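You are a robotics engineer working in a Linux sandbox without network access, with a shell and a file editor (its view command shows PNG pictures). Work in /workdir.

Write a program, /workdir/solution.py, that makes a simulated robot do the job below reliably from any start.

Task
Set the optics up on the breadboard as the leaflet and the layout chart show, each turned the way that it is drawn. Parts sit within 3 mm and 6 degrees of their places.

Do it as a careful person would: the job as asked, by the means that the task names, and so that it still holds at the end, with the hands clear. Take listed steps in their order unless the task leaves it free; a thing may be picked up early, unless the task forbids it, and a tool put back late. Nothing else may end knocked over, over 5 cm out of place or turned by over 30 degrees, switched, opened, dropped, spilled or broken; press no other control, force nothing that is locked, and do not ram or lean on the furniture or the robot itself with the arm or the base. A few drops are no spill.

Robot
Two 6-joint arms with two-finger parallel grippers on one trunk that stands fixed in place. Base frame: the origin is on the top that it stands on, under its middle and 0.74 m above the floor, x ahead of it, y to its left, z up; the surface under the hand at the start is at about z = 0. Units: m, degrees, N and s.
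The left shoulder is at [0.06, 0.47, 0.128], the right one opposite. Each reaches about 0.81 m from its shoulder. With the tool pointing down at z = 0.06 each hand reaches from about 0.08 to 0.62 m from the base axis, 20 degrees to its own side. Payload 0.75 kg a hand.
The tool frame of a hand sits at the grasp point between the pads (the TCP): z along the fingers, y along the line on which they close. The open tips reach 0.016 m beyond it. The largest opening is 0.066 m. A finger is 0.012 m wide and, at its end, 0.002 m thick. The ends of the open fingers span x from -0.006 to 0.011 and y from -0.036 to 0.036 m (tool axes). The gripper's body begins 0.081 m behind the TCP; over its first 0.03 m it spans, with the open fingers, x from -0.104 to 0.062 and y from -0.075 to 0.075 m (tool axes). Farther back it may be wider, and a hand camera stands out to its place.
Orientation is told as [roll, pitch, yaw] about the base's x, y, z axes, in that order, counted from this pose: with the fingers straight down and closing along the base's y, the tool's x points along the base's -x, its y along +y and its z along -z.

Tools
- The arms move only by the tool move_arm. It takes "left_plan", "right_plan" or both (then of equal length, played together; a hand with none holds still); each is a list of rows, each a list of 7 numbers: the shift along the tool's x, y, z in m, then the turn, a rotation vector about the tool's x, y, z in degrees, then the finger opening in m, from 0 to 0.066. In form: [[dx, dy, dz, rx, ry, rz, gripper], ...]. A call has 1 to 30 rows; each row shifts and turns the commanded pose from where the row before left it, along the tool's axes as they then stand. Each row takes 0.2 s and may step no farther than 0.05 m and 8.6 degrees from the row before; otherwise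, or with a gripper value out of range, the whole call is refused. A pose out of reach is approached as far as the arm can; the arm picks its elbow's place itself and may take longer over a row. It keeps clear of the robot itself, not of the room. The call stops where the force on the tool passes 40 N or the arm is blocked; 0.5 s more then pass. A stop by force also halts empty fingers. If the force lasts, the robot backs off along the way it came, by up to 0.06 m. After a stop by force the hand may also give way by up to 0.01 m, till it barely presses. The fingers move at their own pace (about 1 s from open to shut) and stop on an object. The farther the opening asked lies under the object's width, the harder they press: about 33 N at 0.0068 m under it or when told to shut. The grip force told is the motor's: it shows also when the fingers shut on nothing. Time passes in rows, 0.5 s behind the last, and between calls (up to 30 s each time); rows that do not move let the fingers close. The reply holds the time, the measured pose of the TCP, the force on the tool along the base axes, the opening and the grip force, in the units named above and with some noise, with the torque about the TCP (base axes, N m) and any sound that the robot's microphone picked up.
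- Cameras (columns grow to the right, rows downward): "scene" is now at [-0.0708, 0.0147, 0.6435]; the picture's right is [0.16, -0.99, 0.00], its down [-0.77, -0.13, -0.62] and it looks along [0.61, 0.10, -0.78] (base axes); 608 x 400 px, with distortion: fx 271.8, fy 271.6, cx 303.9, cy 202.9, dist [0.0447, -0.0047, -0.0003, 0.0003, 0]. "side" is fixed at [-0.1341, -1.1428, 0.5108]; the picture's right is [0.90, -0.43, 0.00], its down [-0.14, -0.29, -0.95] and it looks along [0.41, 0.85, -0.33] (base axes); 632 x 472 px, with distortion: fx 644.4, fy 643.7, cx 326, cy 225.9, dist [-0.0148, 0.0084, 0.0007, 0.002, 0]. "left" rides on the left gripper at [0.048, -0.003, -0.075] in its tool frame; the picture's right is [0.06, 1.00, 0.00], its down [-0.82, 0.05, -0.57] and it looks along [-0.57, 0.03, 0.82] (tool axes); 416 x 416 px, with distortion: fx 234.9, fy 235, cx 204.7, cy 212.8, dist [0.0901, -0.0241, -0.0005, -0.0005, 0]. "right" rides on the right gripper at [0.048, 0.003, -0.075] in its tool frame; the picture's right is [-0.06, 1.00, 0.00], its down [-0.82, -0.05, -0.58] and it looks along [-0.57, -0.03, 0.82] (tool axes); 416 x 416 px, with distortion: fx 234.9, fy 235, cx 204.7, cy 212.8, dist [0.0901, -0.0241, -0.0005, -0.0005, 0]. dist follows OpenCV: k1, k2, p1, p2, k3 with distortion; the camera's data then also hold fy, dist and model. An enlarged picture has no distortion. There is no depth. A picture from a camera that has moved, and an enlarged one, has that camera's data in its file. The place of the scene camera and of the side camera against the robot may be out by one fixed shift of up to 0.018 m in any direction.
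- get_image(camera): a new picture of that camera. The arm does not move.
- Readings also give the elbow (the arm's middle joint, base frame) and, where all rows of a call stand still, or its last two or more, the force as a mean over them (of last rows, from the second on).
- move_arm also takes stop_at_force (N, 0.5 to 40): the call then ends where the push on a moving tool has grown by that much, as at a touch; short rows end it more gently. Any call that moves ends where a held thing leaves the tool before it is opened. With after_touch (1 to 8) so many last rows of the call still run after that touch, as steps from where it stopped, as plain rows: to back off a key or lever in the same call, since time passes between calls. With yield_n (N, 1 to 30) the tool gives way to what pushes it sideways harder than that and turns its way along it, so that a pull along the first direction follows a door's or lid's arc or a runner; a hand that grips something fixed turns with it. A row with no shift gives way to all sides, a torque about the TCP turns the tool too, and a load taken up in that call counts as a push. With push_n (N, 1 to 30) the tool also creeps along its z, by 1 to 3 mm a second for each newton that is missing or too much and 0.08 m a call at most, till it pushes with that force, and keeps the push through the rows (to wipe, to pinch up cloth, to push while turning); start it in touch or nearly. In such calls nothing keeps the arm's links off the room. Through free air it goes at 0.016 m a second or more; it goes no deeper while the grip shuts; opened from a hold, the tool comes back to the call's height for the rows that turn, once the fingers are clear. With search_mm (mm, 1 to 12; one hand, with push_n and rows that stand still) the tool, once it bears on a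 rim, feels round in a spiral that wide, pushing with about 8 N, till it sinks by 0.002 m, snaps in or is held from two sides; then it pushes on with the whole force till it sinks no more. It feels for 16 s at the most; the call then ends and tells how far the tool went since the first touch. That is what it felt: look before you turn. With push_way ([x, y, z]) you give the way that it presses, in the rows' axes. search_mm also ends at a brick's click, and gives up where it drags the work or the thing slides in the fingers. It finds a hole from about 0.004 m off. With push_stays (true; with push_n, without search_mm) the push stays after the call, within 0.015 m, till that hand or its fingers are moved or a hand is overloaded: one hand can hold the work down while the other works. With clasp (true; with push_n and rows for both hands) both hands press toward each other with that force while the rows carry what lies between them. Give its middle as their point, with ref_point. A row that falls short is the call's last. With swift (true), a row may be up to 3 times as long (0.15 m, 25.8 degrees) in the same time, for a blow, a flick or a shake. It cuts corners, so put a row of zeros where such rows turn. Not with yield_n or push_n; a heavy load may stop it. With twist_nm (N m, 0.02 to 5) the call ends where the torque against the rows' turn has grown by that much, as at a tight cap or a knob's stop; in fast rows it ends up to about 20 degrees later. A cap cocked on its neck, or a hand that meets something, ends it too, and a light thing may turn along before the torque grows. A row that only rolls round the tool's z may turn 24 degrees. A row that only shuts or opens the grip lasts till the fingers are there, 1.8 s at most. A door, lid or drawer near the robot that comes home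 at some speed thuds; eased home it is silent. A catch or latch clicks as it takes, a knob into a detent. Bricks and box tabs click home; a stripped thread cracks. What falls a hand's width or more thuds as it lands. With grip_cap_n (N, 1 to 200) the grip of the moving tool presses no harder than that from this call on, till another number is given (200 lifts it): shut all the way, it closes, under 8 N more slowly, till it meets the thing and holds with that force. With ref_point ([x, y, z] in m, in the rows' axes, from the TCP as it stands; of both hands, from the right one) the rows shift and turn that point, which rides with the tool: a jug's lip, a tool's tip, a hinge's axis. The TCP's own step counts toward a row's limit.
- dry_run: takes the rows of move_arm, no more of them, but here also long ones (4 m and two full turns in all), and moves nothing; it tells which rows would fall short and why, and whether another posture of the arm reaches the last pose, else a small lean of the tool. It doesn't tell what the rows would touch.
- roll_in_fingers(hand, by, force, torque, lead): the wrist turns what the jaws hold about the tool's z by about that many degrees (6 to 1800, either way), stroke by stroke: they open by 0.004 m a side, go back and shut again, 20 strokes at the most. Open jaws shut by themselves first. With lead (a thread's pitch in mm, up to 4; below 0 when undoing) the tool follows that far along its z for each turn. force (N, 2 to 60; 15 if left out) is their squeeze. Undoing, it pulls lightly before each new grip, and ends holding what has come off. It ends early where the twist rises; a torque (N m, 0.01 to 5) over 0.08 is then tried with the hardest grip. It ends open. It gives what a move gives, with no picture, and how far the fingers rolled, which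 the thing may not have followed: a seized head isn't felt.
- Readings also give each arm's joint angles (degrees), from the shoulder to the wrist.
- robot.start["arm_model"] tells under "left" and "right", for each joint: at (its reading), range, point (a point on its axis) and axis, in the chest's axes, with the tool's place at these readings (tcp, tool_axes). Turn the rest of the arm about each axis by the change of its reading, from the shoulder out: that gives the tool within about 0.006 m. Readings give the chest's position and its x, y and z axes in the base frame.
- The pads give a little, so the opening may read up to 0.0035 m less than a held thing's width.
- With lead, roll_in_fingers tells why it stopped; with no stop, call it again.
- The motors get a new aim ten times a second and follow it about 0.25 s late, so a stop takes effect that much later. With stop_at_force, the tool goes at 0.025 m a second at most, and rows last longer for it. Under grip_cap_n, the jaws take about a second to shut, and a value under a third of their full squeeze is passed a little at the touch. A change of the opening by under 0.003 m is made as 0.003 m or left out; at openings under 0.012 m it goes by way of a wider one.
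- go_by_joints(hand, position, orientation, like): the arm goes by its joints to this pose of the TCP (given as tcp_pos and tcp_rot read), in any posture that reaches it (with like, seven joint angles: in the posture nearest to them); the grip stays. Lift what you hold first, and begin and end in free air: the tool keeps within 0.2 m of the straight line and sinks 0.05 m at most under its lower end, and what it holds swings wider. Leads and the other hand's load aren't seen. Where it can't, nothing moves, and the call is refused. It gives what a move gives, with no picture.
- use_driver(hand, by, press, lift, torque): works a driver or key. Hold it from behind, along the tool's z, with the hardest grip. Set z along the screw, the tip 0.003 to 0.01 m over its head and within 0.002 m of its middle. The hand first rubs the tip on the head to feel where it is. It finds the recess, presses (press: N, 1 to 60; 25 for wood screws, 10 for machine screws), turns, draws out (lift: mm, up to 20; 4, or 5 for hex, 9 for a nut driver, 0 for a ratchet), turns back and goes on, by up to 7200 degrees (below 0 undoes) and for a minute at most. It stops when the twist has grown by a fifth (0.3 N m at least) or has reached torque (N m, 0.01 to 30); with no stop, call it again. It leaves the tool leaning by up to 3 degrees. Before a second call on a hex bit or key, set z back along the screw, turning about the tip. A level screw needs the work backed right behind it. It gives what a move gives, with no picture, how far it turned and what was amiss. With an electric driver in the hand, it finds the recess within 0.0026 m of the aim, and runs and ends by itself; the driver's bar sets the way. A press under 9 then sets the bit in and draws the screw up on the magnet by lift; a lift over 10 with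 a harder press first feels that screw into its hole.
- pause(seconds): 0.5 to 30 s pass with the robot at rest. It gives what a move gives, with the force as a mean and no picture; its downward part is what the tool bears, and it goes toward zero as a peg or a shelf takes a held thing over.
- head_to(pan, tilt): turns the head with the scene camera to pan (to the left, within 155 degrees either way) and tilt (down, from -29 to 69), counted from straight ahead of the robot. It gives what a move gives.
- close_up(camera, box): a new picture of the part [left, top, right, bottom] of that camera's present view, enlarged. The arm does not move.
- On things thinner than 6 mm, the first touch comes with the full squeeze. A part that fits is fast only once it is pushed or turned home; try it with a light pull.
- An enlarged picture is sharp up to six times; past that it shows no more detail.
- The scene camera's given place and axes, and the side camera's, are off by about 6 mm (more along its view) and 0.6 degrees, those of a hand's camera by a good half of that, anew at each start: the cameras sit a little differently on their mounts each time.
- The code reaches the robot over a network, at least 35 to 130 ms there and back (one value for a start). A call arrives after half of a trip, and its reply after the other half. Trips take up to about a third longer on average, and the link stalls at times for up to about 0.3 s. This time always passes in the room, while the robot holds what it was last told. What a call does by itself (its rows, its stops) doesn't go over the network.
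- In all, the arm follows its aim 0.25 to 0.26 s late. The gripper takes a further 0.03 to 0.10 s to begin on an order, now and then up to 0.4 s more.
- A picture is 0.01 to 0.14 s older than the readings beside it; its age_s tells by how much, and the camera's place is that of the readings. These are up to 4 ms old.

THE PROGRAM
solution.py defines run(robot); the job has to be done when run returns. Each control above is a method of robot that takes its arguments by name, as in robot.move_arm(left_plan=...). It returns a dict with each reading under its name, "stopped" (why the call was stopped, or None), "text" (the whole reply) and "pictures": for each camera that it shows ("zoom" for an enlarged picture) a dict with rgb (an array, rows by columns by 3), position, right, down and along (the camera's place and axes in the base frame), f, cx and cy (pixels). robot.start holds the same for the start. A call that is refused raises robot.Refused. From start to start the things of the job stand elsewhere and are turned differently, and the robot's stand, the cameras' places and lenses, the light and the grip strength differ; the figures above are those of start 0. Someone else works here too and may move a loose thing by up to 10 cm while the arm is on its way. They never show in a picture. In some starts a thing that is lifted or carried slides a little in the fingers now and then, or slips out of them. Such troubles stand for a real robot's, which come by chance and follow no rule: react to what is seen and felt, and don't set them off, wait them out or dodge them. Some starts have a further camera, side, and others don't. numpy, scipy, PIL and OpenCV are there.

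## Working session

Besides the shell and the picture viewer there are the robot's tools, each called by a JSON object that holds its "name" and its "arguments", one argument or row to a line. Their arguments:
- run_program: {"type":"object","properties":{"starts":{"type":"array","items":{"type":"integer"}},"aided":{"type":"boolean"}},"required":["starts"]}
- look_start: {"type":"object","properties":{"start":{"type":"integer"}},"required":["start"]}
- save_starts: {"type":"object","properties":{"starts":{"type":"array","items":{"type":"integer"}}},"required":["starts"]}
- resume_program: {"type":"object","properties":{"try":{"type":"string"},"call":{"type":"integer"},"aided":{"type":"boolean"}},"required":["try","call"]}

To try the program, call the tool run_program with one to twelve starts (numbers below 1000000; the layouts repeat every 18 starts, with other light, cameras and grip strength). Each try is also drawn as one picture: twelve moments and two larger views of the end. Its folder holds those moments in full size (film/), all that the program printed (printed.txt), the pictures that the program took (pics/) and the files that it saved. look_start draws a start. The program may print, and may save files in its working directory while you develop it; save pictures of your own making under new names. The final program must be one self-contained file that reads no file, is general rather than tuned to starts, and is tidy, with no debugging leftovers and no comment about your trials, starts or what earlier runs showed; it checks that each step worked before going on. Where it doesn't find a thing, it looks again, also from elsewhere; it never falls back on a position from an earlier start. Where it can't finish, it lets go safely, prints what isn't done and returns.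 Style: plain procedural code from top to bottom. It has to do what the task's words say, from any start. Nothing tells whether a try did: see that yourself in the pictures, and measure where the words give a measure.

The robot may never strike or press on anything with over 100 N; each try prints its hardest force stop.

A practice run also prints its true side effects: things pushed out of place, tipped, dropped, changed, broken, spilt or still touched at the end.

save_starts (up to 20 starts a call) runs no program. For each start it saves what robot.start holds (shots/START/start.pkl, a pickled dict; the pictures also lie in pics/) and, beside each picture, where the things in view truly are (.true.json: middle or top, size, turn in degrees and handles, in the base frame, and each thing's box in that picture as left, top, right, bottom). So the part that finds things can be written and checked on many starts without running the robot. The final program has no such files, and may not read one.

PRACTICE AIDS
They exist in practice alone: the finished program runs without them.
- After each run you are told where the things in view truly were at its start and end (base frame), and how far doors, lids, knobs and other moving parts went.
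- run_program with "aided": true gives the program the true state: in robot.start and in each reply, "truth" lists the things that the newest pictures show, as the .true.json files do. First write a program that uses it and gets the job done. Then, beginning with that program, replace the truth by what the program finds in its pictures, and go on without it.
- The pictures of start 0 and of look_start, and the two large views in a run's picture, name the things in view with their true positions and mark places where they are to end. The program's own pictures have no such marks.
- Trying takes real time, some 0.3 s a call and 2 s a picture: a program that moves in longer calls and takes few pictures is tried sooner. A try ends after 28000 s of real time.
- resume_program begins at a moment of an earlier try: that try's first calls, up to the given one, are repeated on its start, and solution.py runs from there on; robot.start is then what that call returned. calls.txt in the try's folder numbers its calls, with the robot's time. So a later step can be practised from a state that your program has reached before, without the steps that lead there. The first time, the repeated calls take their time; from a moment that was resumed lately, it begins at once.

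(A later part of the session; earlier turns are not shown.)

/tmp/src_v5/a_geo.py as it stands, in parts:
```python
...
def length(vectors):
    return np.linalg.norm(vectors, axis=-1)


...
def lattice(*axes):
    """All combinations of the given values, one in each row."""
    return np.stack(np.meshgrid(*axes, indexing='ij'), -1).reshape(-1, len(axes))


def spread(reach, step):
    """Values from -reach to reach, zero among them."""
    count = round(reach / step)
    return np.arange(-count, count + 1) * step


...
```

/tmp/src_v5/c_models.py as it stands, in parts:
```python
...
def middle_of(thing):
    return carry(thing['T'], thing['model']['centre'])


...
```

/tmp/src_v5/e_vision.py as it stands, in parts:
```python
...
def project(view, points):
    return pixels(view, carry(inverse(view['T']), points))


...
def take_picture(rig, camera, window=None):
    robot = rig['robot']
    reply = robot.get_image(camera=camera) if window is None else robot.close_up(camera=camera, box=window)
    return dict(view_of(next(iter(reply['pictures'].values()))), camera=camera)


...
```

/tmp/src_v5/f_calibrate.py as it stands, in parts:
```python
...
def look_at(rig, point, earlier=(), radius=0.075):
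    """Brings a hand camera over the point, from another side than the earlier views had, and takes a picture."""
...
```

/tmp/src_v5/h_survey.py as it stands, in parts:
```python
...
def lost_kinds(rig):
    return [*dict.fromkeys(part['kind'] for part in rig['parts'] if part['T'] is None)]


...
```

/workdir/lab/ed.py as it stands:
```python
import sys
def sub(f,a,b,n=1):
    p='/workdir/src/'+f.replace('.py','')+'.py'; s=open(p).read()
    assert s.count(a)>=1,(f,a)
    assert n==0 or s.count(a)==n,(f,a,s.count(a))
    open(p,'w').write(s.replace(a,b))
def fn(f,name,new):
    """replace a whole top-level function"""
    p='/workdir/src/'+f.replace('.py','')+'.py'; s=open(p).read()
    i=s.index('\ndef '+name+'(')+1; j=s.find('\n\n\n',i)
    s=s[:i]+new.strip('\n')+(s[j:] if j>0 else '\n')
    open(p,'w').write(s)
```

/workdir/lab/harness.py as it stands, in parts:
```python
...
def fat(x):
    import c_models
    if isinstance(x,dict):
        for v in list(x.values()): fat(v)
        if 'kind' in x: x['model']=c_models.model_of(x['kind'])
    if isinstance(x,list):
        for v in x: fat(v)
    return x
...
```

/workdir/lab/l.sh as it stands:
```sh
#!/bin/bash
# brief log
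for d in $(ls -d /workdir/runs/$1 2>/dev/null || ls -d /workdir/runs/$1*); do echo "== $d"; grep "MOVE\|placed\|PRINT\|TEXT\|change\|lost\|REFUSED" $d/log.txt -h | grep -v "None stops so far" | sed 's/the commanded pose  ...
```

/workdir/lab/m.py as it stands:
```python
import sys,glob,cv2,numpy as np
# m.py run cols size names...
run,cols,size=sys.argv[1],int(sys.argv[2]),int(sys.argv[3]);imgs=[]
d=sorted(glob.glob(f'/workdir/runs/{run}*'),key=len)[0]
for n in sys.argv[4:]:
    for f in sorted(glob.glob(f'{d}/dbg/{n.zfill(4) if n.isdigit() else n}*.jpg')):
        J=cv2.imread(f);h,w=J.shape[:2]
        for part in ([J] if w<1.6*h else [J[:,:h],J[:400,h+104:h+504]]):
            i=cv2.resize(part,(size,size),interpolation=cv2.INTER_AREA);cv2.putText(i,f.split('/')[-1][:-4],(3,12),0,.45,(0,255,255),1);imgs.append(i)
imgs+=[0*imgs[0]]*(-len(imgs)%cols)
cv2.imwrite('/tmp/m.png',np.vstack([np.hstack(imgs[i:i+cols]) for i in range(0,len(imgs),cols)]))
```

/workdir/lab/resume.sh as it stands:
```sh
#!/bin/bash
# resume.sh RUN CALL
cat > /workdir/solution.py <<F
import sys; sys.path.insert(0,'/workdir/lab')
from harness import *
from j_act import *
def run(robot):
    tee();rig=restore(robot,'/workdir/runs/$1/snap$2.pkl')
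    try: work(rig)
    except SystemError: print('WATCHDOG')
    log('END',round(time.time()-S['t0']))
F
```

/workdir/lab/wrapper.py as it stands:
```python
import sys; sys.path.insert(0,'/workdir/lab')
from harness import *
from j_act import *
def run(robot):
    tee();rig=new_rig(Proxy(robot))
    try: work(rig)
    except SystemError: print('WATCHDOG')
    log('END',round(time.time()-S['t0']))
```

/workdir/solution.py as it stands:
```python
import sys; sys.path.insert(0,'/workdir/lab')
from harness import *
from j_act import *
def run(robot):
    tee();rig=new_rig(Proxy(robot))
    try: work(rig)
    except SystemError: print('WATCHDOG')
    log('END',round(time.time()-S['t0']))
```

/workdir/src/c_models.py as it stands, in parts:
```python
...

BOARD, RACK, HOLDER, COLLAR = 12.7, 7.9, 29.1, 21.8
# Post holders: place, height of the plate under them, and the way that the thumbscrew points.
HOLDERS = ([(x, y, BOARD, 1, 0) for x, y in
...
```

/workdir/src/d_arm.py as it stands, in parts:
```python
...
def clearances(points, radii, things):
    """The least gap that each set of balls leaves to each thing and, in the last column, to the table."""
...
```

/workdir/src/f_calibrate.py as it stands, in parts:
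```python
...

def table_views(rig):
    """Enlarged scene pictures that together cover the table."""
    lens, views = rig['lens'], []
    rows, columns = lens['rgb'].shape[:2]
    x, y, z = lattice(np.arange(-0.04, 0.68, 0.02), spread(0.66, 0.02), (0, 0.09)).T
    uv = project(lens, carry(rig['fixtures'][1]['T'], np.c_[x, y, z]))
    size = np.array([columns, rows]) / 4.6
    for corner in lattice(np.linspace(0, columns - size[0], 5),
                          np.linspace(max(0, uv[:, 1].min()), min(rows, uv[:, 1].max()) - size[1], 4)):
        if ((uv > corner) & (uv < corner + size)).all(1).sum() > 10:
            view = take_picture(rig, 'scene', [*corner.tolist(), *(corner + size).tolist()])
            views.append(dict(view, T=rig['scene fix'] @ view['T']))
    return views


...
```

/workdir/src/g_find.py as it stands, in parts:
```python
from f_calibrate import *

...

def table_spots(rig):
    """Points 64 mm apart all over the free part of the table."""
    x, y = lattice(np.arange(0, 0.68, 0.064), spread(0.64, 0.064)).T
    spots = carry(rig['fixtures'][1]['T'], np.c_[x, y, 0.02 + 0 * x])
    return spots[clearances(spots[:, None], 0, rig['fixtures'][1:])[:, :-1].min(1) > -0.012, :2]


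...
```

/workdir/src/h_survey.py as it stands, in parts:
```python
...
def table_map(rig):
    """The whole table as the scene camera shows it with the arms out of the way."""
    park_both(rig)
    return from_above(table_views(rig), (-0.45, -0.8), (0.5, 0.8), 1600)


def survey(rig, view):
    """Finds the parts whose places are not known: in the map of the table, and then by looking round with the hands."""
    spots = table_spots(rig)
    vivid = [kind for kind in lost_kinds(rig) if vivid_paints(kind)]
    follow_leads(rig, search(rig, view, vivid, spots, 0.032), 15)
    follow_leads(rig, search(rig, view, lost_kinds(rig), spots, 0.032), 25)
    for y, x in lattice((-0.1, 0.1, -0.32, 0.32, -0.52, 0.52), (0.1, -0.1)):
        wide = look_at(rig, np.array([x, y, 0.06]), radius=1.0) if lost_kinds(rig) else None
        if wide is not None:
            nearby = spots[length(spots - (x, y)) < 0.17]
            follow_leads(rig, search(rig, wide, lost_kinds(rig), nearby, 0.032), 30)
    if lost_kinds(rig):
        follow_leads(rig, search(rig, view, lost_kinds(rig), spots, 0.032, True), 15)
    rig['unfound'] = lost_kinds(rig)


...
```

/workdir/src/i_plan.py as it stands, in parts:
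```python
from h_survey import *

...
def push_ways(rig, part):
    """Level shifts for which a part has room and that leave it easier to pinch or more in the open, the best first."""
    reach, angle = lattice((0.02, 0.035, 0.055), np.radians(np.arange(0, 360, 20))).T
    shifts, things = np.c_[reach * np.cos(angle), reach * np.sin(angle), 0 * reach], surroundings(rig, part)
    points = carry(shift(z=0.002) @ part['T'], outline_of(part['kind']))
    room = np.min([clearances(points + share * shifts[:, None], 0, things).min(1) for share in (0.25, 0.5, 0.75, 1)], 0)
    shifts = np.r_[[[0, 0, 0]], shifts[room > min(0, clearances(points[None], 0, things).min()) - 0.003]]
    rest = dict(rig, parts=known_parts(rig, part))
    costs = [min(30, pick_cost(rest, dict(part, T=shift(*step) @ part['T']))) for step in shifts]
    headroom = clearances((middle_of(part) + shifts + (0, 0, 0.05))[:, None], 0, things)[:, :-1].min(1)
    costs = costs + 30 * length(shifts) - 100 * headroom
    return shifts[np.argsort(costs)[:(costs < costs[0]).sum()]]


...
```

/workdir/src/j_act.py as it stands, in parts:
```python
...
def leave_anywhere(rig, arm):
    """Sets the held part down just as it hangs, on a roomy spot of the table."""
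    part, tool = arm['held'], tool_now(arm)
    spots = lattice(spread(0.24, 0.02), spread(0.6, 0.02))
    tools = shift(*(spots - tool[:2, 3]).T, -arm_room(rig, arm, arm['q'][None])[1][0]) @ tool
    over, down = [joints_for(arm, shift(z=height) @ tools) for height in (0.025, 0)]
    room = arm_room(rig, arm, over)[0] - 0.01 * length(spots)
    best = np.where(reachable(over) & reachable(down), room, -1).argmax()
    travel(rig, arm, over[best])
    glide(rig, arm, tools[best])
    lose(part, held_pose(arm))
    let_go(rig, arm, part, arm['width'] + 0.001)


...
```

View /tmp/m.png

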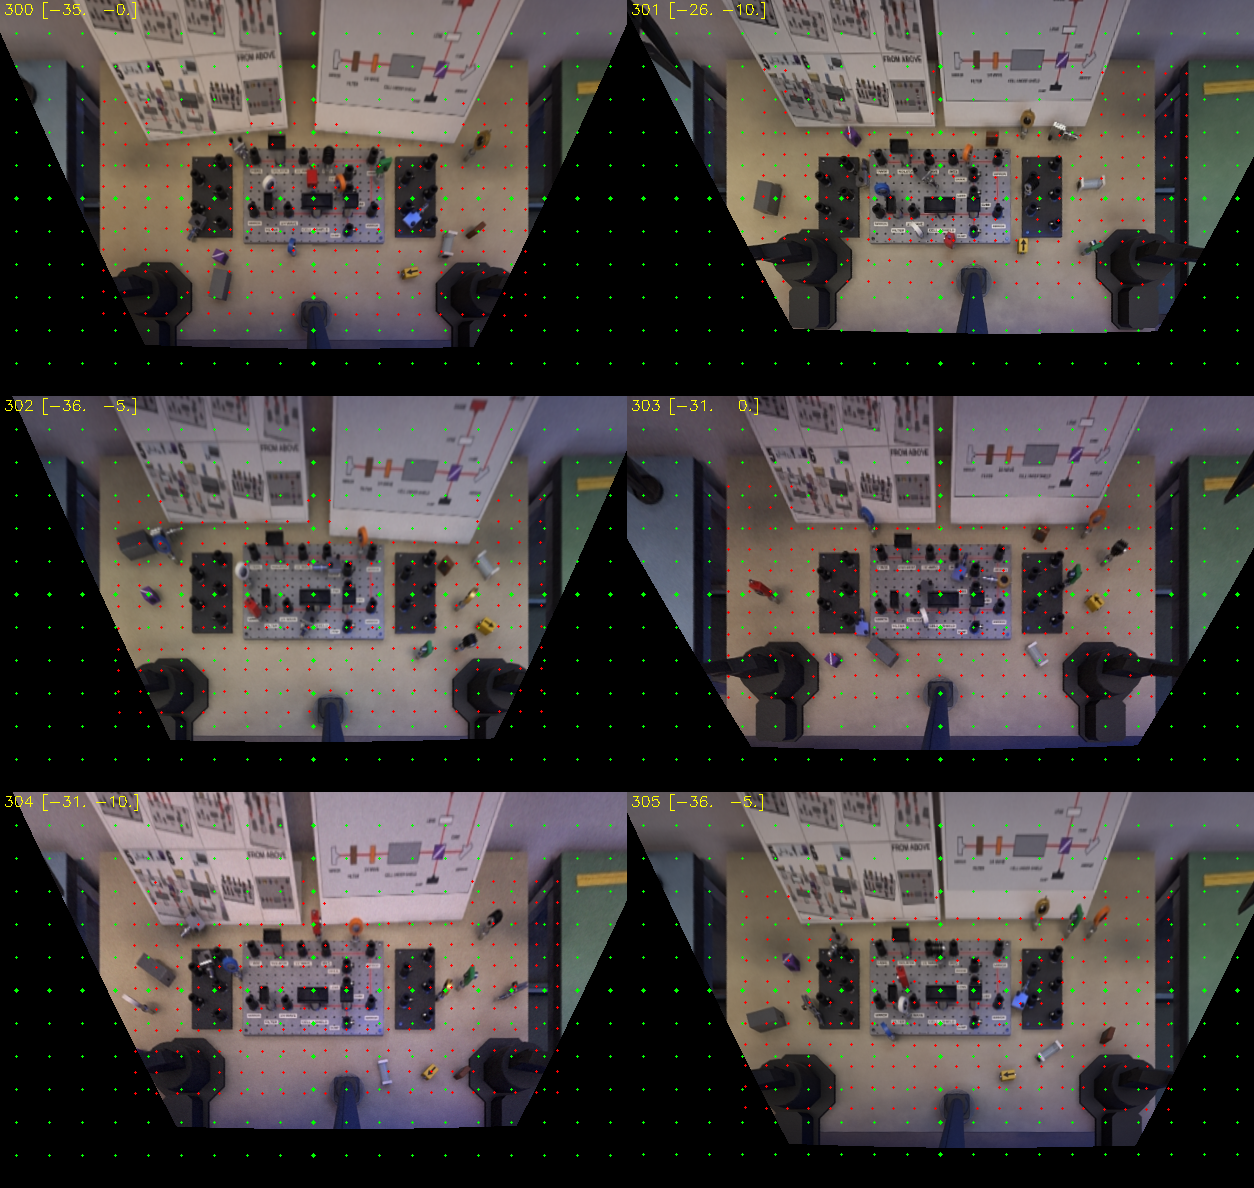

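```bash
cd /workdir/lab; cat > s12.py <<'E'
import sys,glob,re,numpy as np
np.set_printoptions(linewidth=200,suppress=True,precision=2)
R=[]
for d in sorted(sum([glob.glob('/workdir/runs/'+a+'*') for a in sys.argv[1:]],[])):
    L=open(d+'/log.txt').read().split('\n')
    for i,l in enumerate(L):
        if ' home ' in l:
            v=np.array(l.split('[')[-1].strip(']').split(),float);sh=float(L[i-1].split('share ')[1].split()[0]);kind=L[i-1].split('grip ')[1].split(' share')[0]
            dt=int(l.split()[1][:-2])-int(L[i-2].split()[1][:-2])
            r=(sh,np.linalg.norm(v[:3]),np.linalg.norm(v[3:5]),dt);R.append(r)
            if sh<.45 or r[1]>3.5 or r[2]>4 or 'False' in l: print(d.split('/')[-1],l.split(']')[0],kind,np.array(r),v,'|',[x for x in L[i:i+12] if 'placed' in x][:1])
R=np.array(R);print(len(R));print(np.percentile(R,[0,5,50,95,100],axis=0))
E
python s12.py 036; ./l.sh 036_start302
```

```text
97
[[0.53 0.24 0.   0.  ]
 [0.61 0.33 0.1  0.  ]
 [0.72 0.86 0.32 1.  ]
 [0.81 1.8  1.57 1.  ]
 [0.85 2.31 2.04 2.  ]]
== /workdir/runs/036_start302
[156 300s] iris right 2.8/1 w37 37>37 to [100. -40. 20.] => [-0.6 0.3 0.3 0.1 0.2 -1.2]
[199 325s] half-wave plate left 2.4/1 w37 30>30 to [100. 30. 20.] => [-0.4 0. -0.2 -0. 0.1 -0.6]
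[243 356s] isolator right 4.3/2 w26 1>0 to [-220. 0. 0.]
[257 367s] TEXT move_arm stopped in row 9 (right hand): the held thing left the tool; 
[257 367s] PRINT Setback: the right arm stopped in row 9 (right hand): the held thing left the tool; 
[258 368s] PRINT Setback: the isolator has slipped out of the fingers.
[291 392s] isolator right 4.3/2 w26 0>0 to [-220. 0. 0.] => [ 0.5 -1.9 -0.2 -0. 0. 0.1]
[324 412s] isolator left 2.2/1 w26 15>15 to [100. 100. 69.6] => [ 0.1 0.3 -0.3 0.2 -0. -0.1]
[368 436s] fibre collimator right 4.2/2 w34 0>0 to [-112. -100. 20.] => [ 0.2 -0.1 0.6 -0.1 0. 0.2]
[411 457s] fibre collimator left 2.2/1 w34 15>15 to [100. 170. 20.] => [-0.2 0. -0.1 0.1 -0. -0.1]
[487 493s] lens left 2.6/1 w37 26>26 to [ 0. -100. 20.]
[527 513s] PRINT Setback: the lens is not where it was.
[564 548s] photodiode left 3.7/1 w20 45>45 to [ 52. -100. 20.] => [ 0.1 -0.4 0.2 -0. -0.1 0.2]
[612 643s] mirror left 6.3/2 w16 45>45 to [-112. -100. 20.] => [ 0.2 -0.2 0.4 0.1 -0. 0.3]
[682 730s] mirror right 2.6/1 w38 0>0 to [ 100. -170. 20.]
[758 783s] PRINT Setback: the mirror does not go in.
 => [-0. -0.2 0.7 0.2 0.1 0.1]
[789 861s] mirror right 2.6/1 w38 15>15 to [ 100. -170. 20.] => [-0.3 -0.4 0.2 0.1 -0.1 0.1]
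[832 943s] mirror left 8.8/2 w38 36>36 to [-266.2 61.1 14.5] up-0.15 => [ 0.5 1.2 -2.5 1.8 1.1 -1.2]
[866 1019s] mirror right 4.8/1 w38 40>60 to [ -55. -170. 20.]
[882 1030s] PRINT Setback: the mirror has slipped out of the fingers.
[918 1146s] mirror right 3.8/1 w16 46>45 to [ -55. -170. 20.] => [ 0.2 -0.2 -0.4 0.3 0.1 0. ]
[963 1181s] quarter-wave plate right 4.6/2 w37 22>22 to [-112. -100. 20.] => [-0.2 -0.3 0.6 0.1 0.2 -0.3]
[1029 1217s] change mirror 0.055
[1029 1218s] quarter-wave plate left 2.2/1 w37 15>15 to [-55. 75. 20.] => [-0.8 -0. -0.3 0. -0.1 -0.1]
[1078 1244s] filter right 3.9/1 w36 45>45 to [-55. 125. 64.8] => [-0.7 -0.5 -0.4 -0.2 -0.2 0.6]
[1118 1285s] mirror left 10.9/2 w12 16>17 to [-261.1 33.8 14.5] up-0.15 => [-0.7 -0.2 1.5 -0.1 0.8 -1.4]
[1151 1309s] mirror left 3.9/1 w38 55>45 to [-55. 175. 20.] => [-0.5 0.2 0.4 0.3 0.2 -0.1]
[1196 1337s] vapour cell right 2.4/1 w25 15>15 to [-55. -8. 68.7] => [-0.3 0.1 -0. -0.2 -0.1 0. ]
[1239 1360s] beam dump right 2.0/1 w31 0>0 to [-112. -100. 20.] => [ 0.6 0.3 -0.1 0. -0.1 -0.1]
[1283 1382s] splitter cube left 2.4/1 w30 30>30 to [ -55. -100. 67.7] => [ 0.3 -0.4 0. -0.2 0.2 0. ]
[1324 1404s] shield left 2.1/1 w41 1>0 to [-55. -8. 67.8] => [ 0.4 -0.5 0.3 0.2 0.2 0.3]
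[1371 1428s] PRINT All parts are set up as the chart shows.
```

```bash
cd /workdir/lab; sed -n '/^\[50[0-9] /,/^\[564 /p' ../runs/036_start302/log.txt | grep -v askew | cut -c1-150 | tail -24; echo; sed -n '/^\[70[0-9] /,/^\[789 /p' ../runs/036_start302/log.txt | grep -v "askew\|afar\|bench" | cut -c1-130 | head -60; python m.py 036_start302 3 450 0521_grip 0522_grip 0527_look 0528_look
```

```text
[505 502s] bench bench share 0.65 score 0 [-0.5 -0.3  0.2  0.   0.   0. ]
[506 503s] afar 0.66 [-0.1 -0.3 -0. ]
[506 503s] grip lens share 0.56 score 60 [ 1.7 -6.3 -1.8 -5.  -1.1  1. ] [0. 0. 0. 0. 0. 0.] 69
[507 504s] glide [ 2.4  0.6  1.6 -0.3  0.1 -0. ]
[509 505s] bench bench share 0.66 score 0 [-0.2 -0.2  0.3  0.   0.   0. ]
[510 505s] afar 0.70 [ 0.  -0.3 -0.1]
[510 506s] grip lens share 0.58 score 55 [ 0.  -0.1  0.1 -0.  -0.   0. ] [ 0.1 -0.5  0.2 -0.5 -0.1 -0. ] 1
[510 506s] sink 10.5 2.7 [-0.14, -0.56] 0
[511 507s] sink 5.4 2.3 [-0.44, 0.28] 0
[512 507s] sink 5.4 2.1 [-0.34, 0.32] 0
[513 508s] sink 3.0 1.9 [0.04, -0.41] 0
[514 508s] sink 3.2 0.3 [0.05, 0.04] 0
[515 508s] sink 2.2 1.8 [0.33, 0.23] 0
[516 508s] sink 0.1 0.6 [-0.06, 0.12] 0
[517 509s] sink -0.8 0.5 [-0.07, 0.07] 4
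[518 509s] sink -3.9 2.2 [-0.35, 0.33] 7
[519 509s] down [ 1.9 -0.7  0.2 -0.3 -0.2  0.1]
[521 510s] grip lens share 0.62 score 57 [ 0.1  0.  -0.  -0.  -0.1 -0. ] [ 0.1 -0.2 -0.1 -0.2 -0.1 -0.1] 1
[521 510s] home True [ 0.2  0.6 -0.1 -0.2 -0.1  0.1]
[527 513s] look lens share 0.53 score 16
[527 513s] PRINT Setback: the lens is not where it was.
[527 513s] SNAP
[552 537s] exam lens share 0.64 score 73 [  0.4 -98.6  58.8   1.    1.  178.4]
[559 541s] SNAP

[700 746s] grip mirror share 0.52 score 130 [ 5.8  1.5 -1.3  0.9 -3.2  0.4] [0. 0. 0. 0. 0. 0.] 86
[701 746s] glide [-1.   1.4 -4.5  0.7  0.1 -0.1]
[704 750s] grip mirror share 0.66 score 282 [ 5.8  3.6 -0.1  2.5 -3.8  0.5] [0. 0. 0. 0. 0. 0.] 99
[704 750s] sink 4.5 7.0 [-0.93, -1.02] 0
[705 751s] sink 4.0 2.8 [-0.5, -0.24] 0
[706 751s] sink 4.1 2.5 [-0.43, -0.25] 0
[707 751s] sink 2.0 0.6 [0.09, 0.08] 0
[708 752s] sink 2.4 0.8 [0.07, -0.15] 4
[709 752s] sink 2.3 0.6 [0.05, 0.11] 4
[710 752s] sink 2.2 0.4 [0.05, -0.07] 4
[711 753s] sink 1.8 1.3 [0.05, -0.25] 4
[712 753s] sink -1.2 0.5 [0.05, -0.08] 7
[713 753s] sink -5.6 0.5 [0.09, 0.04] 10
[714 757s] down [-2.  -0.5  3.7 -0.2  0.1 -0.1]
[721 762s] grip mirror share 0.76 score 664 [ 1.7  0.7 -3.3 -0.   0.   0.9] [0. 0. 0. 0. 0. 0.] 355
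[722 763s] glide [-0.2 -0.4  2.7 -0.1  0.1  0.1]
[725 767s] grip mirror share 0.76 score 650 [-0.1  0.   0.   0.   0.  -0. ] [-0.  0. -0.  0.  0. -0.] 1
[725 767s] sink 11.0 1.2 [-0.01, -0.23] 0
[726 767s] sink 3.6 3.4 [0.06, -0.66] 0
[727 768s] sink 2.9 0.4 [0.04, 0.06] 0
[728 768s] sink -0.7 1.8 [0.04, -0.36] 0
[729 768s] sink -0.6 1.3 [0.03, 0.25] 2
[730 769s] sink -0.6 1.3 [0.03, 0.25] 3
[731 769s] sink -1.0 0.9 [0.04, 0.18] 5
[732 769s] sink -1.7 1.3 [0.05, -0.25] 8
[733 770s] sink -1.8 0.4 [0.04, -0.08] 10
[734 770s] sink -2.0 0.3 [0.03, -0.06] 11
[735 770s] sink -2.1 0.3 [0.03, -0.05] 12
[736 771s] sink -2.3 0.3 [0.03, -0.05] 14
[737 771s] sink -2.4 0.6 [0.07, -0.09] 15
[738 771s] sink -2.6 0.4 [0.07, -0.02] 17
[742 774s] grip mirror share 0.75 score 655 [-0.  -0.1 -0.  -0.   0.   0. ] [-0.  0. -0.  0.  0.  0.] 1
[743 775s] glide [ 0.2  0.3 -5.9  0.8 -0.  -0.1]
[746 778s] grip mirror share 0.74 score 654 [-0.  -0.  -0.1 -0.   0.  -0. ] [-0.  0. -0.  0.  0. -0.] 3
[746 778s] sink 3.0 1.0 [-0.14, -0.13] 0
[747 779s] sink -0.6 1.0 [-0.05, -0.19] 0
[748 779s] sink -0.5 2.3 [-0.08, -0.43] 4
[749 779s] sink -0.4 1.3 [0.15, -0.21] 5
[750 780s] sink -0.2 1.3 [0.17, -0.2] 7
[751 780s] sink 0.1 1.4 [0.11, 0.25] 8
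[752 780s] sink 0.3 0.9 [0.1, 0.14] 10
[753 781s] sink -1.6 1.2 [0.12, -0.2] 11
[754 781s] sink -1.7 1.3 [-0.12, -0.23] 12
[755 782s] sink -0.8 1.1 [-0.2, 0.09] 14
[756 782s] sink -0.6 1.2 [-0.21, 0.1] 15
[757 782s] sink -0.4 1.1 [0.04, 0.22] 17
[758 783s] PRINT Setback: the mirror does not go in.
[759 785s] CARRY mirror right cost 4.6/2 w37 tilt 2>2 from [-112.2  -99.8   21. ] up1.00 to [-112. -100.   20.] up1.00
[763 790s] grip mirror share 0.77 score 556 [ 0.6 -0.1 -0.8 -0.  -0.1 -0. ] [ 0.  -0.  -0.1  0.  -0.  -0. ] 0
[764 791s] glide [ 0.6  0.6 -1.6  0.2  0.1 -0.1]
[767 794s] grip mirror share 0.77 score 567 [-0.1  0.1 -0.2  0.   0.1  0. ] [0. 0. 0. 0. 0. 0.] 8
[767 794s] sink 7.4 1.4 [-0.1, -0.26] 0
[768 795s] sink 6.7 2.2 [-0.04, -0.43] 0
[769 795s] sink 4.8 0.8 [0.02, 0.16] 0
[770 796s] sink -0.1 1.9 [0.02, -0.37] 0
[771 796s] sink -0.5 0.1 [-0.03, 0.0] 2
[772 796s] sink -3.5 0.4 [0.09, 0.01] 5
[773 797s] down [-0.   0.1  0.6  0.1  0.1  0. ]
[775 798s] grip mirror share 0.82 score 285 [-0.2 -0.1  0.2 -0.1  0.1  0. ] [-0.3  0.1  0.7  0.1 -0.  -0. ] -5
[775 798s] home True [ 0.2 -0.6  0.8 -0.1 -0.1  0. ]
```

```bash
cd /workdir/lab; export OMP_NUM_THREADS=1 OPENBLAS_NUM_THREADS=1; cat > /tmp/e.py <<'E'
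from ed import *
sub('c_models',"BOARD, RACK, HOLDER, COLLAR = 12.7, 7.9, 29.1, 21.8\n","# How far the table reaches from the board's middle (m), and heights on the bench (mm).\nTABLE = np.array([0.41, 0.65])\nBOARD, RACK, HOLDER, COLLAR = 12.7, 7.9, 29.1, 21.8\n")
fn('g_find','table_spots','''
def table_spots(rig):
    """Points 64 mm apart all over the free part of the table."""
    spots = lattice(spread(TABLE[0], 0.064), spread(TABLE[1], 0.064), (0.02,))
    return spots[clearances(spots[:, None], 0, rig['fixtures'][1:])[:, :-1].min(1) > -0.012, :2]
''')
fn('f_calibrate','table_views','''
def table_views(rig):
    """Enlarged scene pictures that together cover the table."""
    lens, views = rig['lens'], []
    whole = np.array(lens['rgb'].shape[1::-1])
    uv, size = project(lens, lattice(spread(TABLE[0], 0.02), spread(TABLE[1], 0.02), (0, 0.09))), whole / 4.6
    for corner in lattice(*np.linspace(0, whole - size, 5).T):
        if ((uv > corner) & (uv < corner + size)).all(1).sum() > 10:
            view = take_picture(rig, 'scene', [*corner.tolist(), *(corner + size).tolist()])
            views.append(dict(view, T=rig['scene fix'] @ view['T']))
    return views
''')
sub('h_survey',"(-0.45, -0.8), (0.5, 0.8), 1600)","-TABLE - (0.04, 0.15), TABLE + (0.09, 0.15), 1600)")
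sub('h_survey',"""    for y, x in lattice((-0.1, 0.1, -0.32, 0.32, -0.52, 0.52), (0.1, -0.1)):
        wide = look_at(rig, np.array([x, y, 0.06]), radius=1.0) if lost_kinds(rig) else None
        if wide is not None:
            nearby = spots[length(spots - (x, y)) < 0.17]
            follow_leads""","""    places = lattice((0.1, -0.1, -0.3, 0.3), (-0.1, 0.1, -0.32, 0.32, -0.54, 0.54))
    lasts = np.reshape([part['last'][:2, 3] for part in rig['parts'] if part['T'] is None and 'last' in part], (-1, 2))
    for place in places[np.argsort(cdist(places, lasts).min(1, initial=9), kind='stable')]:
        nearby = spots[length(spots - place) < 0.17]
        wide = look_at(rig, np.r_[place, 0.06], radius=1.0) if lost_kinds(rig) and len(nearby) > 8 else None
        if wide is not None:
            follow_leads""")
sub('j_act',"spots = lattice(spread(0.24, 0.02), spread(0.6, 0.02))","spots = lattice(spread(0.24, 0.02), spread(0.54, 0.02))")
sub('i_plan',"""    shifts = np.r_[[[0, 0, 0]], shifts[room > min(0, clearances(points[None], 0, things).min()) - 0.003]]
""","""    free = room > min(0, clearances(points[None], 0, things).min()) - 0.003
    on_table = (np.abs(middle_of(part) + shifts)[:, :2] < TABLE - 0.04).all(1)
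    shifts = np.r_[[[0, 0, 0]], shifts[free & on_table]]
""")
E
PYTHONPATH=. python /tmp/e.py; ls ../runs/036_start304/snap*; ./resume.sh 036_start304 455
```

```text
../runs/036_start304/snap1005.pkl
../runs/036_start304/snap1089.pkl
../runs/036_start304/snap1167.pkl
../runs/036_start304/snap1254.pkl
../runs/036_start304/snap1332.pkl
../runs/036_start304/snap1410.pkl
../runs/036_start304/snap1485.pkl
../runs/036_start304/snap1560.pkl
../runs/036_start304/snap1638.pkl
../runs/036_start304/snap1713.pkl
../runs/036_start304/snap185.pkl
../runs/036_start304/snap230.pkl
../runs/036_start304/snap274.pkl
../runs/036_start304/snap305.pkl
../runs/036_start304/snap348.pkl
../runs/036_start304/snap389.pkl
../runs/036_start304/snap434.pkl
../runs/036_start304/snap455.pkl
../runs/036_start304/snap545.pkl
../runs/036_start304/snap632.pkl
../runs/036_start304/snap737.pkl
../runs/036_start304/snap785.pkl
../runs/036_start304/snap829.pkl
../runs/036_start304/snap873.pkl
../runs/036_start304/snap917.pkl
../runs/036_start304/snap955.pkl
```

{"name": "resume_program", "arguments": {
  "try": "036_start304",
  "call": 455
}}

```text
start 304: the program ran to its end; ended at 1983 s after 1145 calls; force stops 0; side effects: none; picture: runs/037_start304/film.png
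truly, at the start (base frame, m): fibre collimator middle [0.311, -0.337, 0.039], turned -1.0 degrees; half-wave plate middle [0.34, 0.317, 0.041], turned 105.0 degrees; brass iris middle [0.279, -0.274, 0.045], turned 170.0 degrees; silver mirror middle [0.369, 0.407, 0.024], turned 109.0 degrees; silver mirror middle [0.294, -0.478, 0.019], turned 21.0 degrees; silver mirror middle [0.484, 0.459, 0.019], turned 47.0 degrees; quarter-wave plate middle [0.433, -0.025, 0.053], turned 89.0 degrees; focusing lens middle [0.241, 0.587, 0.041], turned -124.0 degrees; red photodiode middle [0.444, 0.08, 0.059], turned 2.0 degrees; beam dump middle [0.464, -0.402, 0.039], turned -142.0 degrees; optical isolator middle [0.058, -0.245, 0.013], turned 137.0 degrees; splitter cube middle [0.11, 0.621, 0.015], turned -93.0 degrees; vapour cell middle [0.056, -0.111, 0.014], turned 11.0 degrees; magnetic shield middle [0.357, 0.562, 0.017], turned 54.0 degrees; filter block middle [0.055, -0.338, 0.018], turned -43.0 degrees; layout chart middle [0.608, -0.133, 0.133], turned -88.0 degrees
truly, at the end (base frame, m): fibre collimator middle [0.409, 0.269, 0.06], turned 0.0 degrees; half-wave plate middle [0.409, 0.13, 0.061], turned 179.0 degrees; brass iris middle [0.41, 0.06, 0.065], turned 1.0 degrees; silver mirror middle [0.255, 0.283, 0.062], turned 0.0 degrees; silver mirror middle [0.416, -0.076, 0.062], turned -138.0 degrees; silver mirror middle [0.249, -0.075, 0.062], turned 135.0 degrees; quarter-wave plate middle [0.255, 0.174, 0.061], turned 0.0 degrees; focusing lens middle [0.31, 0.0, 0.061], turned 90.0 degrees; red photodiode middle [0.361, 0.0, 0.067], turned -90.0 degrees; beam dump middle [0.2, 0.0, 0.06], turned 90.0 degrees; optical isolator middle [0.41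, 0.2, 0.083], turned -90.0 degrees; splitter cube middle [0.255, 0.0, 0.083], turned -90.0 degrees; vapour cell middle [0.255, 0.092, 0.083], turned -90.0 degrees; magnetic shield middle [0.255, 0.092, 0.085], turned -91.0 degrees; filter block middle [0.255, 0.224, 0.083], turned 0.0 degrees; leaflet middle [0.604, 0.346, 0.133], turned -91.0 degrees
Setback: the left arm stopped in row 1 (left hand): the held thing left the tool; the commanded pose is now the measured one.
Setback: the quarter-wave plate has slipped out of the fingers.
Setback: the splitter cube is not where it was.
Setback: the left arm stopped in row 7 (left hand): the held thing left the tool; the commanded pose is now the measured one.
Setback: the shield has slipped out of the fingers.
Setback: the shield has moved.
Setback: the shield is not where it was.
Setback: the right arm stopped in row 4 (right hand): the held thing left the tool; the commanded pose is now the measured one.
Setback: the shield has slipped out of the fingers.
All parts are set up as the chart shows.
```

```bash
cd /workdir/lab; ./l.sh 037_start304; cp wrapper.py ../solution.py; grep -B6 -A6 "cube is not where\|shield has moved\|shield is not where" ../runs/037_start304/log.txt | grep -v askew | cut -c1-160
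```

```text
== /workdir/runs/037_start304
[496 184s] lens left 3.6/1 w37 36>47 to [ 0. -100. 20.] => [ 0.2 0.3 0.2 0.2 -0.2 -0.1]
[539 208s] photodiode left 5.0/2 w30 15>15 to [-112. -100. 20.] => [-0.4 0.3 0.1 0.1 0.1 -0.4]
[583 229s] photodiode right 2.5/1 w30 30>30 to [ 52. -100. 20.] => [-0.2 0.4 -0. -0. 0.1 -0.3]
[627 299s] mirror right 6.2/2 w16 46>45 to [ -88. -340. 15.2] => [-0.1 0.5 1. 0. 0. 0.5]
[671 385s] mirror right 2.6/1 w38 0>0 to [ 100. -170. 20.] => [-0.3 0.1 0.3 0. 0.3 0.1]
[720 459s] mirror left 7.6/2 w40 12>38 to [-225.9 0.6 17.9] up0.00 => [-0.6 0.3 0.5 -0.1 0.9 0.2]
[754 519s] mirror left 3.8/1 w16 45>45 to [ -55. -170. 20.] => [ 0.3 0.1 -0.7 0.2 0.1 0.1]
[802 550s] quarter-wave plate left 3.5/1 w37 27>26 to [-55. 75. 20.]
[814 555s] TEXT move_arm stopped in row 1 (left hand): the held thing left the tool; 
[814 555s] PRINT Setback: the left arm stopped in row 1 (left hand): the held thing left the tool; 
[818 557s] PRINT Setback: the quarter-wave plate has slipped out of the fingers.
[859 596s] quarter-wave plate right 9.3/2 w37 5>5 to [-179.5 -330. 12.8] up-0.09 => [ 0.6 0.8 0.2 -0.4 -0.1 -0.2]
[901 630s] quarter-wave plate right 3.9/1 w37 50>45 to [-55. 75. 20.] => [-0.8 0. -0.3 0. 0.1 0.4]
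[950 654s] filter right 5.5/2 w16 30>30 to [-220. 10. 0.] => [ 2. -0.4 -0.2 0. 0.1 1.2]
[984 673s] filter left 2.0/1 w36 0>0 to [-55. 125. 64.8] => [-0.5 -0.9 -1.4 -0.4 0.1 -0.1]
[1024 705s] mirror left 7.5/2 w40 9>9 to [-261.1 3.8 14.5] up-0.15 => [-0.3 1.7 1.1 0.9 0.5 -1.8]
[1057 735s] mirror left 4.0/1 w38 54>45 to [-55. 175. 20.] => [-0.2 0. 0.1 0. 0.2 -0.1]
[1104 759s] vapour cell right 2.7/1 w25 30>30 to [-55. -8. 68.7] => [ 0.2 0.1 -0.2 -0.1 0. -0.1]
[1147 785s] beam dump right 2.0/1 w31 0>0 to [-112. -100. 20.] => [ 0.5 -0.3 -0.3 -0.1 -0.1 0.4]
[1191 812s] splitter cube left 2.3/1 w30 18>15 to [ -55. -100. 67.7]
[1194 815s] PRINT Setback: the splitter cube is not where it was.
[1234 841s] splitter cube left 2.1/1 w30 17>15 to [ -55. -100. 67.7] => [ 0.4 -0.5 -1.2 -0.1 -0.3 -0. ]
[1276 866s] shield left 2.0/1 w41 1>0 to [-55. -8. 67.8]
[1291 875s] TEXT move_arm stopped in row 7 (left hand): the held thing left the tool; 
[1291 875s] PRINT Setback: the left arm stopped in row 7 (left hand): the held thing left the tool; 
[1292 875s] PRINT Setback: the shield has slipped out of the fingers.
[1330 899s] shield left 2.0/1 w41 1>0 to [-55. -8. 67.8]
[1333 900s] PRINT Setback: the shield has moved.
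[1340 914s] shield left 7.8/2 w41 45>45 to [-50. 486.3 41.4] up0.00
[1343 925s] PRINT Setback: the shield is not where it was.
[1383 959s] shield left 6.9/2 w41 41>45 to [-221.9 -235.9 41.4] up0.00 => [-0.8 0.5 0.7 -0.3 -0.6 0. ]
[1421 996s] shield right 3.1/1 w41 44>45 to [-55. -8. 67.8]
[1437 1006s] TEXT move_arm stopped in row 4 (right hand): the held thing left the tool; 
[1437 1006s] PRINT Setback: the right arm stopped in row 4 (right hand): the held thing left the tool; 
[1438 1006s] PRINT Setback: the shield has slipped out of the fingers.
[1480 1037s] shield right 6.9/2 w41 45>45 to [-236.3 -360. 41.4] up0.00 => [-0.6 -0.5 1.5 2.4 0. -0. ]
[1517 1060s] shield right 3.0/1 w41 45>45 to [-55. -8. 67.8] => [ 0. 0.6 0.4 0.2 -0.2 -0.6]
[1600 1104s] PRINT All parts are set up as the chart shows.
[1191 812s] MOVE splitter cube left cost 2.3/1 w30 tilt 18>15 from [-199.4  520.6   -0.2] up1.00 to [ -55.  -100.    67.7] up1.00
[1194 815s] look splitter cube share 0.01 score -172
[1194 815s] PRINT Setback: the splitter cube is not where it was.
[1194 815s] SNAP
[1227 837s] exam splitter cube share 0.89 score 257 [-294.2  546.9   15.2    1.     1.    66.3]
--
[1330 899s] MOVE shield left cost 2.0/1 w41 tilt 1>0 from [125.8 412.2  -7. ] up1.00 to [-55.   -8.   67.8] up1.00
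[1333 900s] look shield share 0.51 score 94
[1333 900s] PRINT Setback: the shield has moved.
[1333 900s] SNAP
--
[1340 914s] MOVE shield left cost 7.8/2 w41 tilt 45>45 from [124.7 413.9  27.5] up-1.00 to [-50.  486.3  41.4] up0.00
[1343 925s] look shield share 0.16 score -80
[1343 925s] PRINT Setback: the shield is not where it was.
[1343 925s] SNAP
[1376 950s] exam shield share 0.81 score 252 [121.4 409.3  21.2   2.   -1.  161.3]
```

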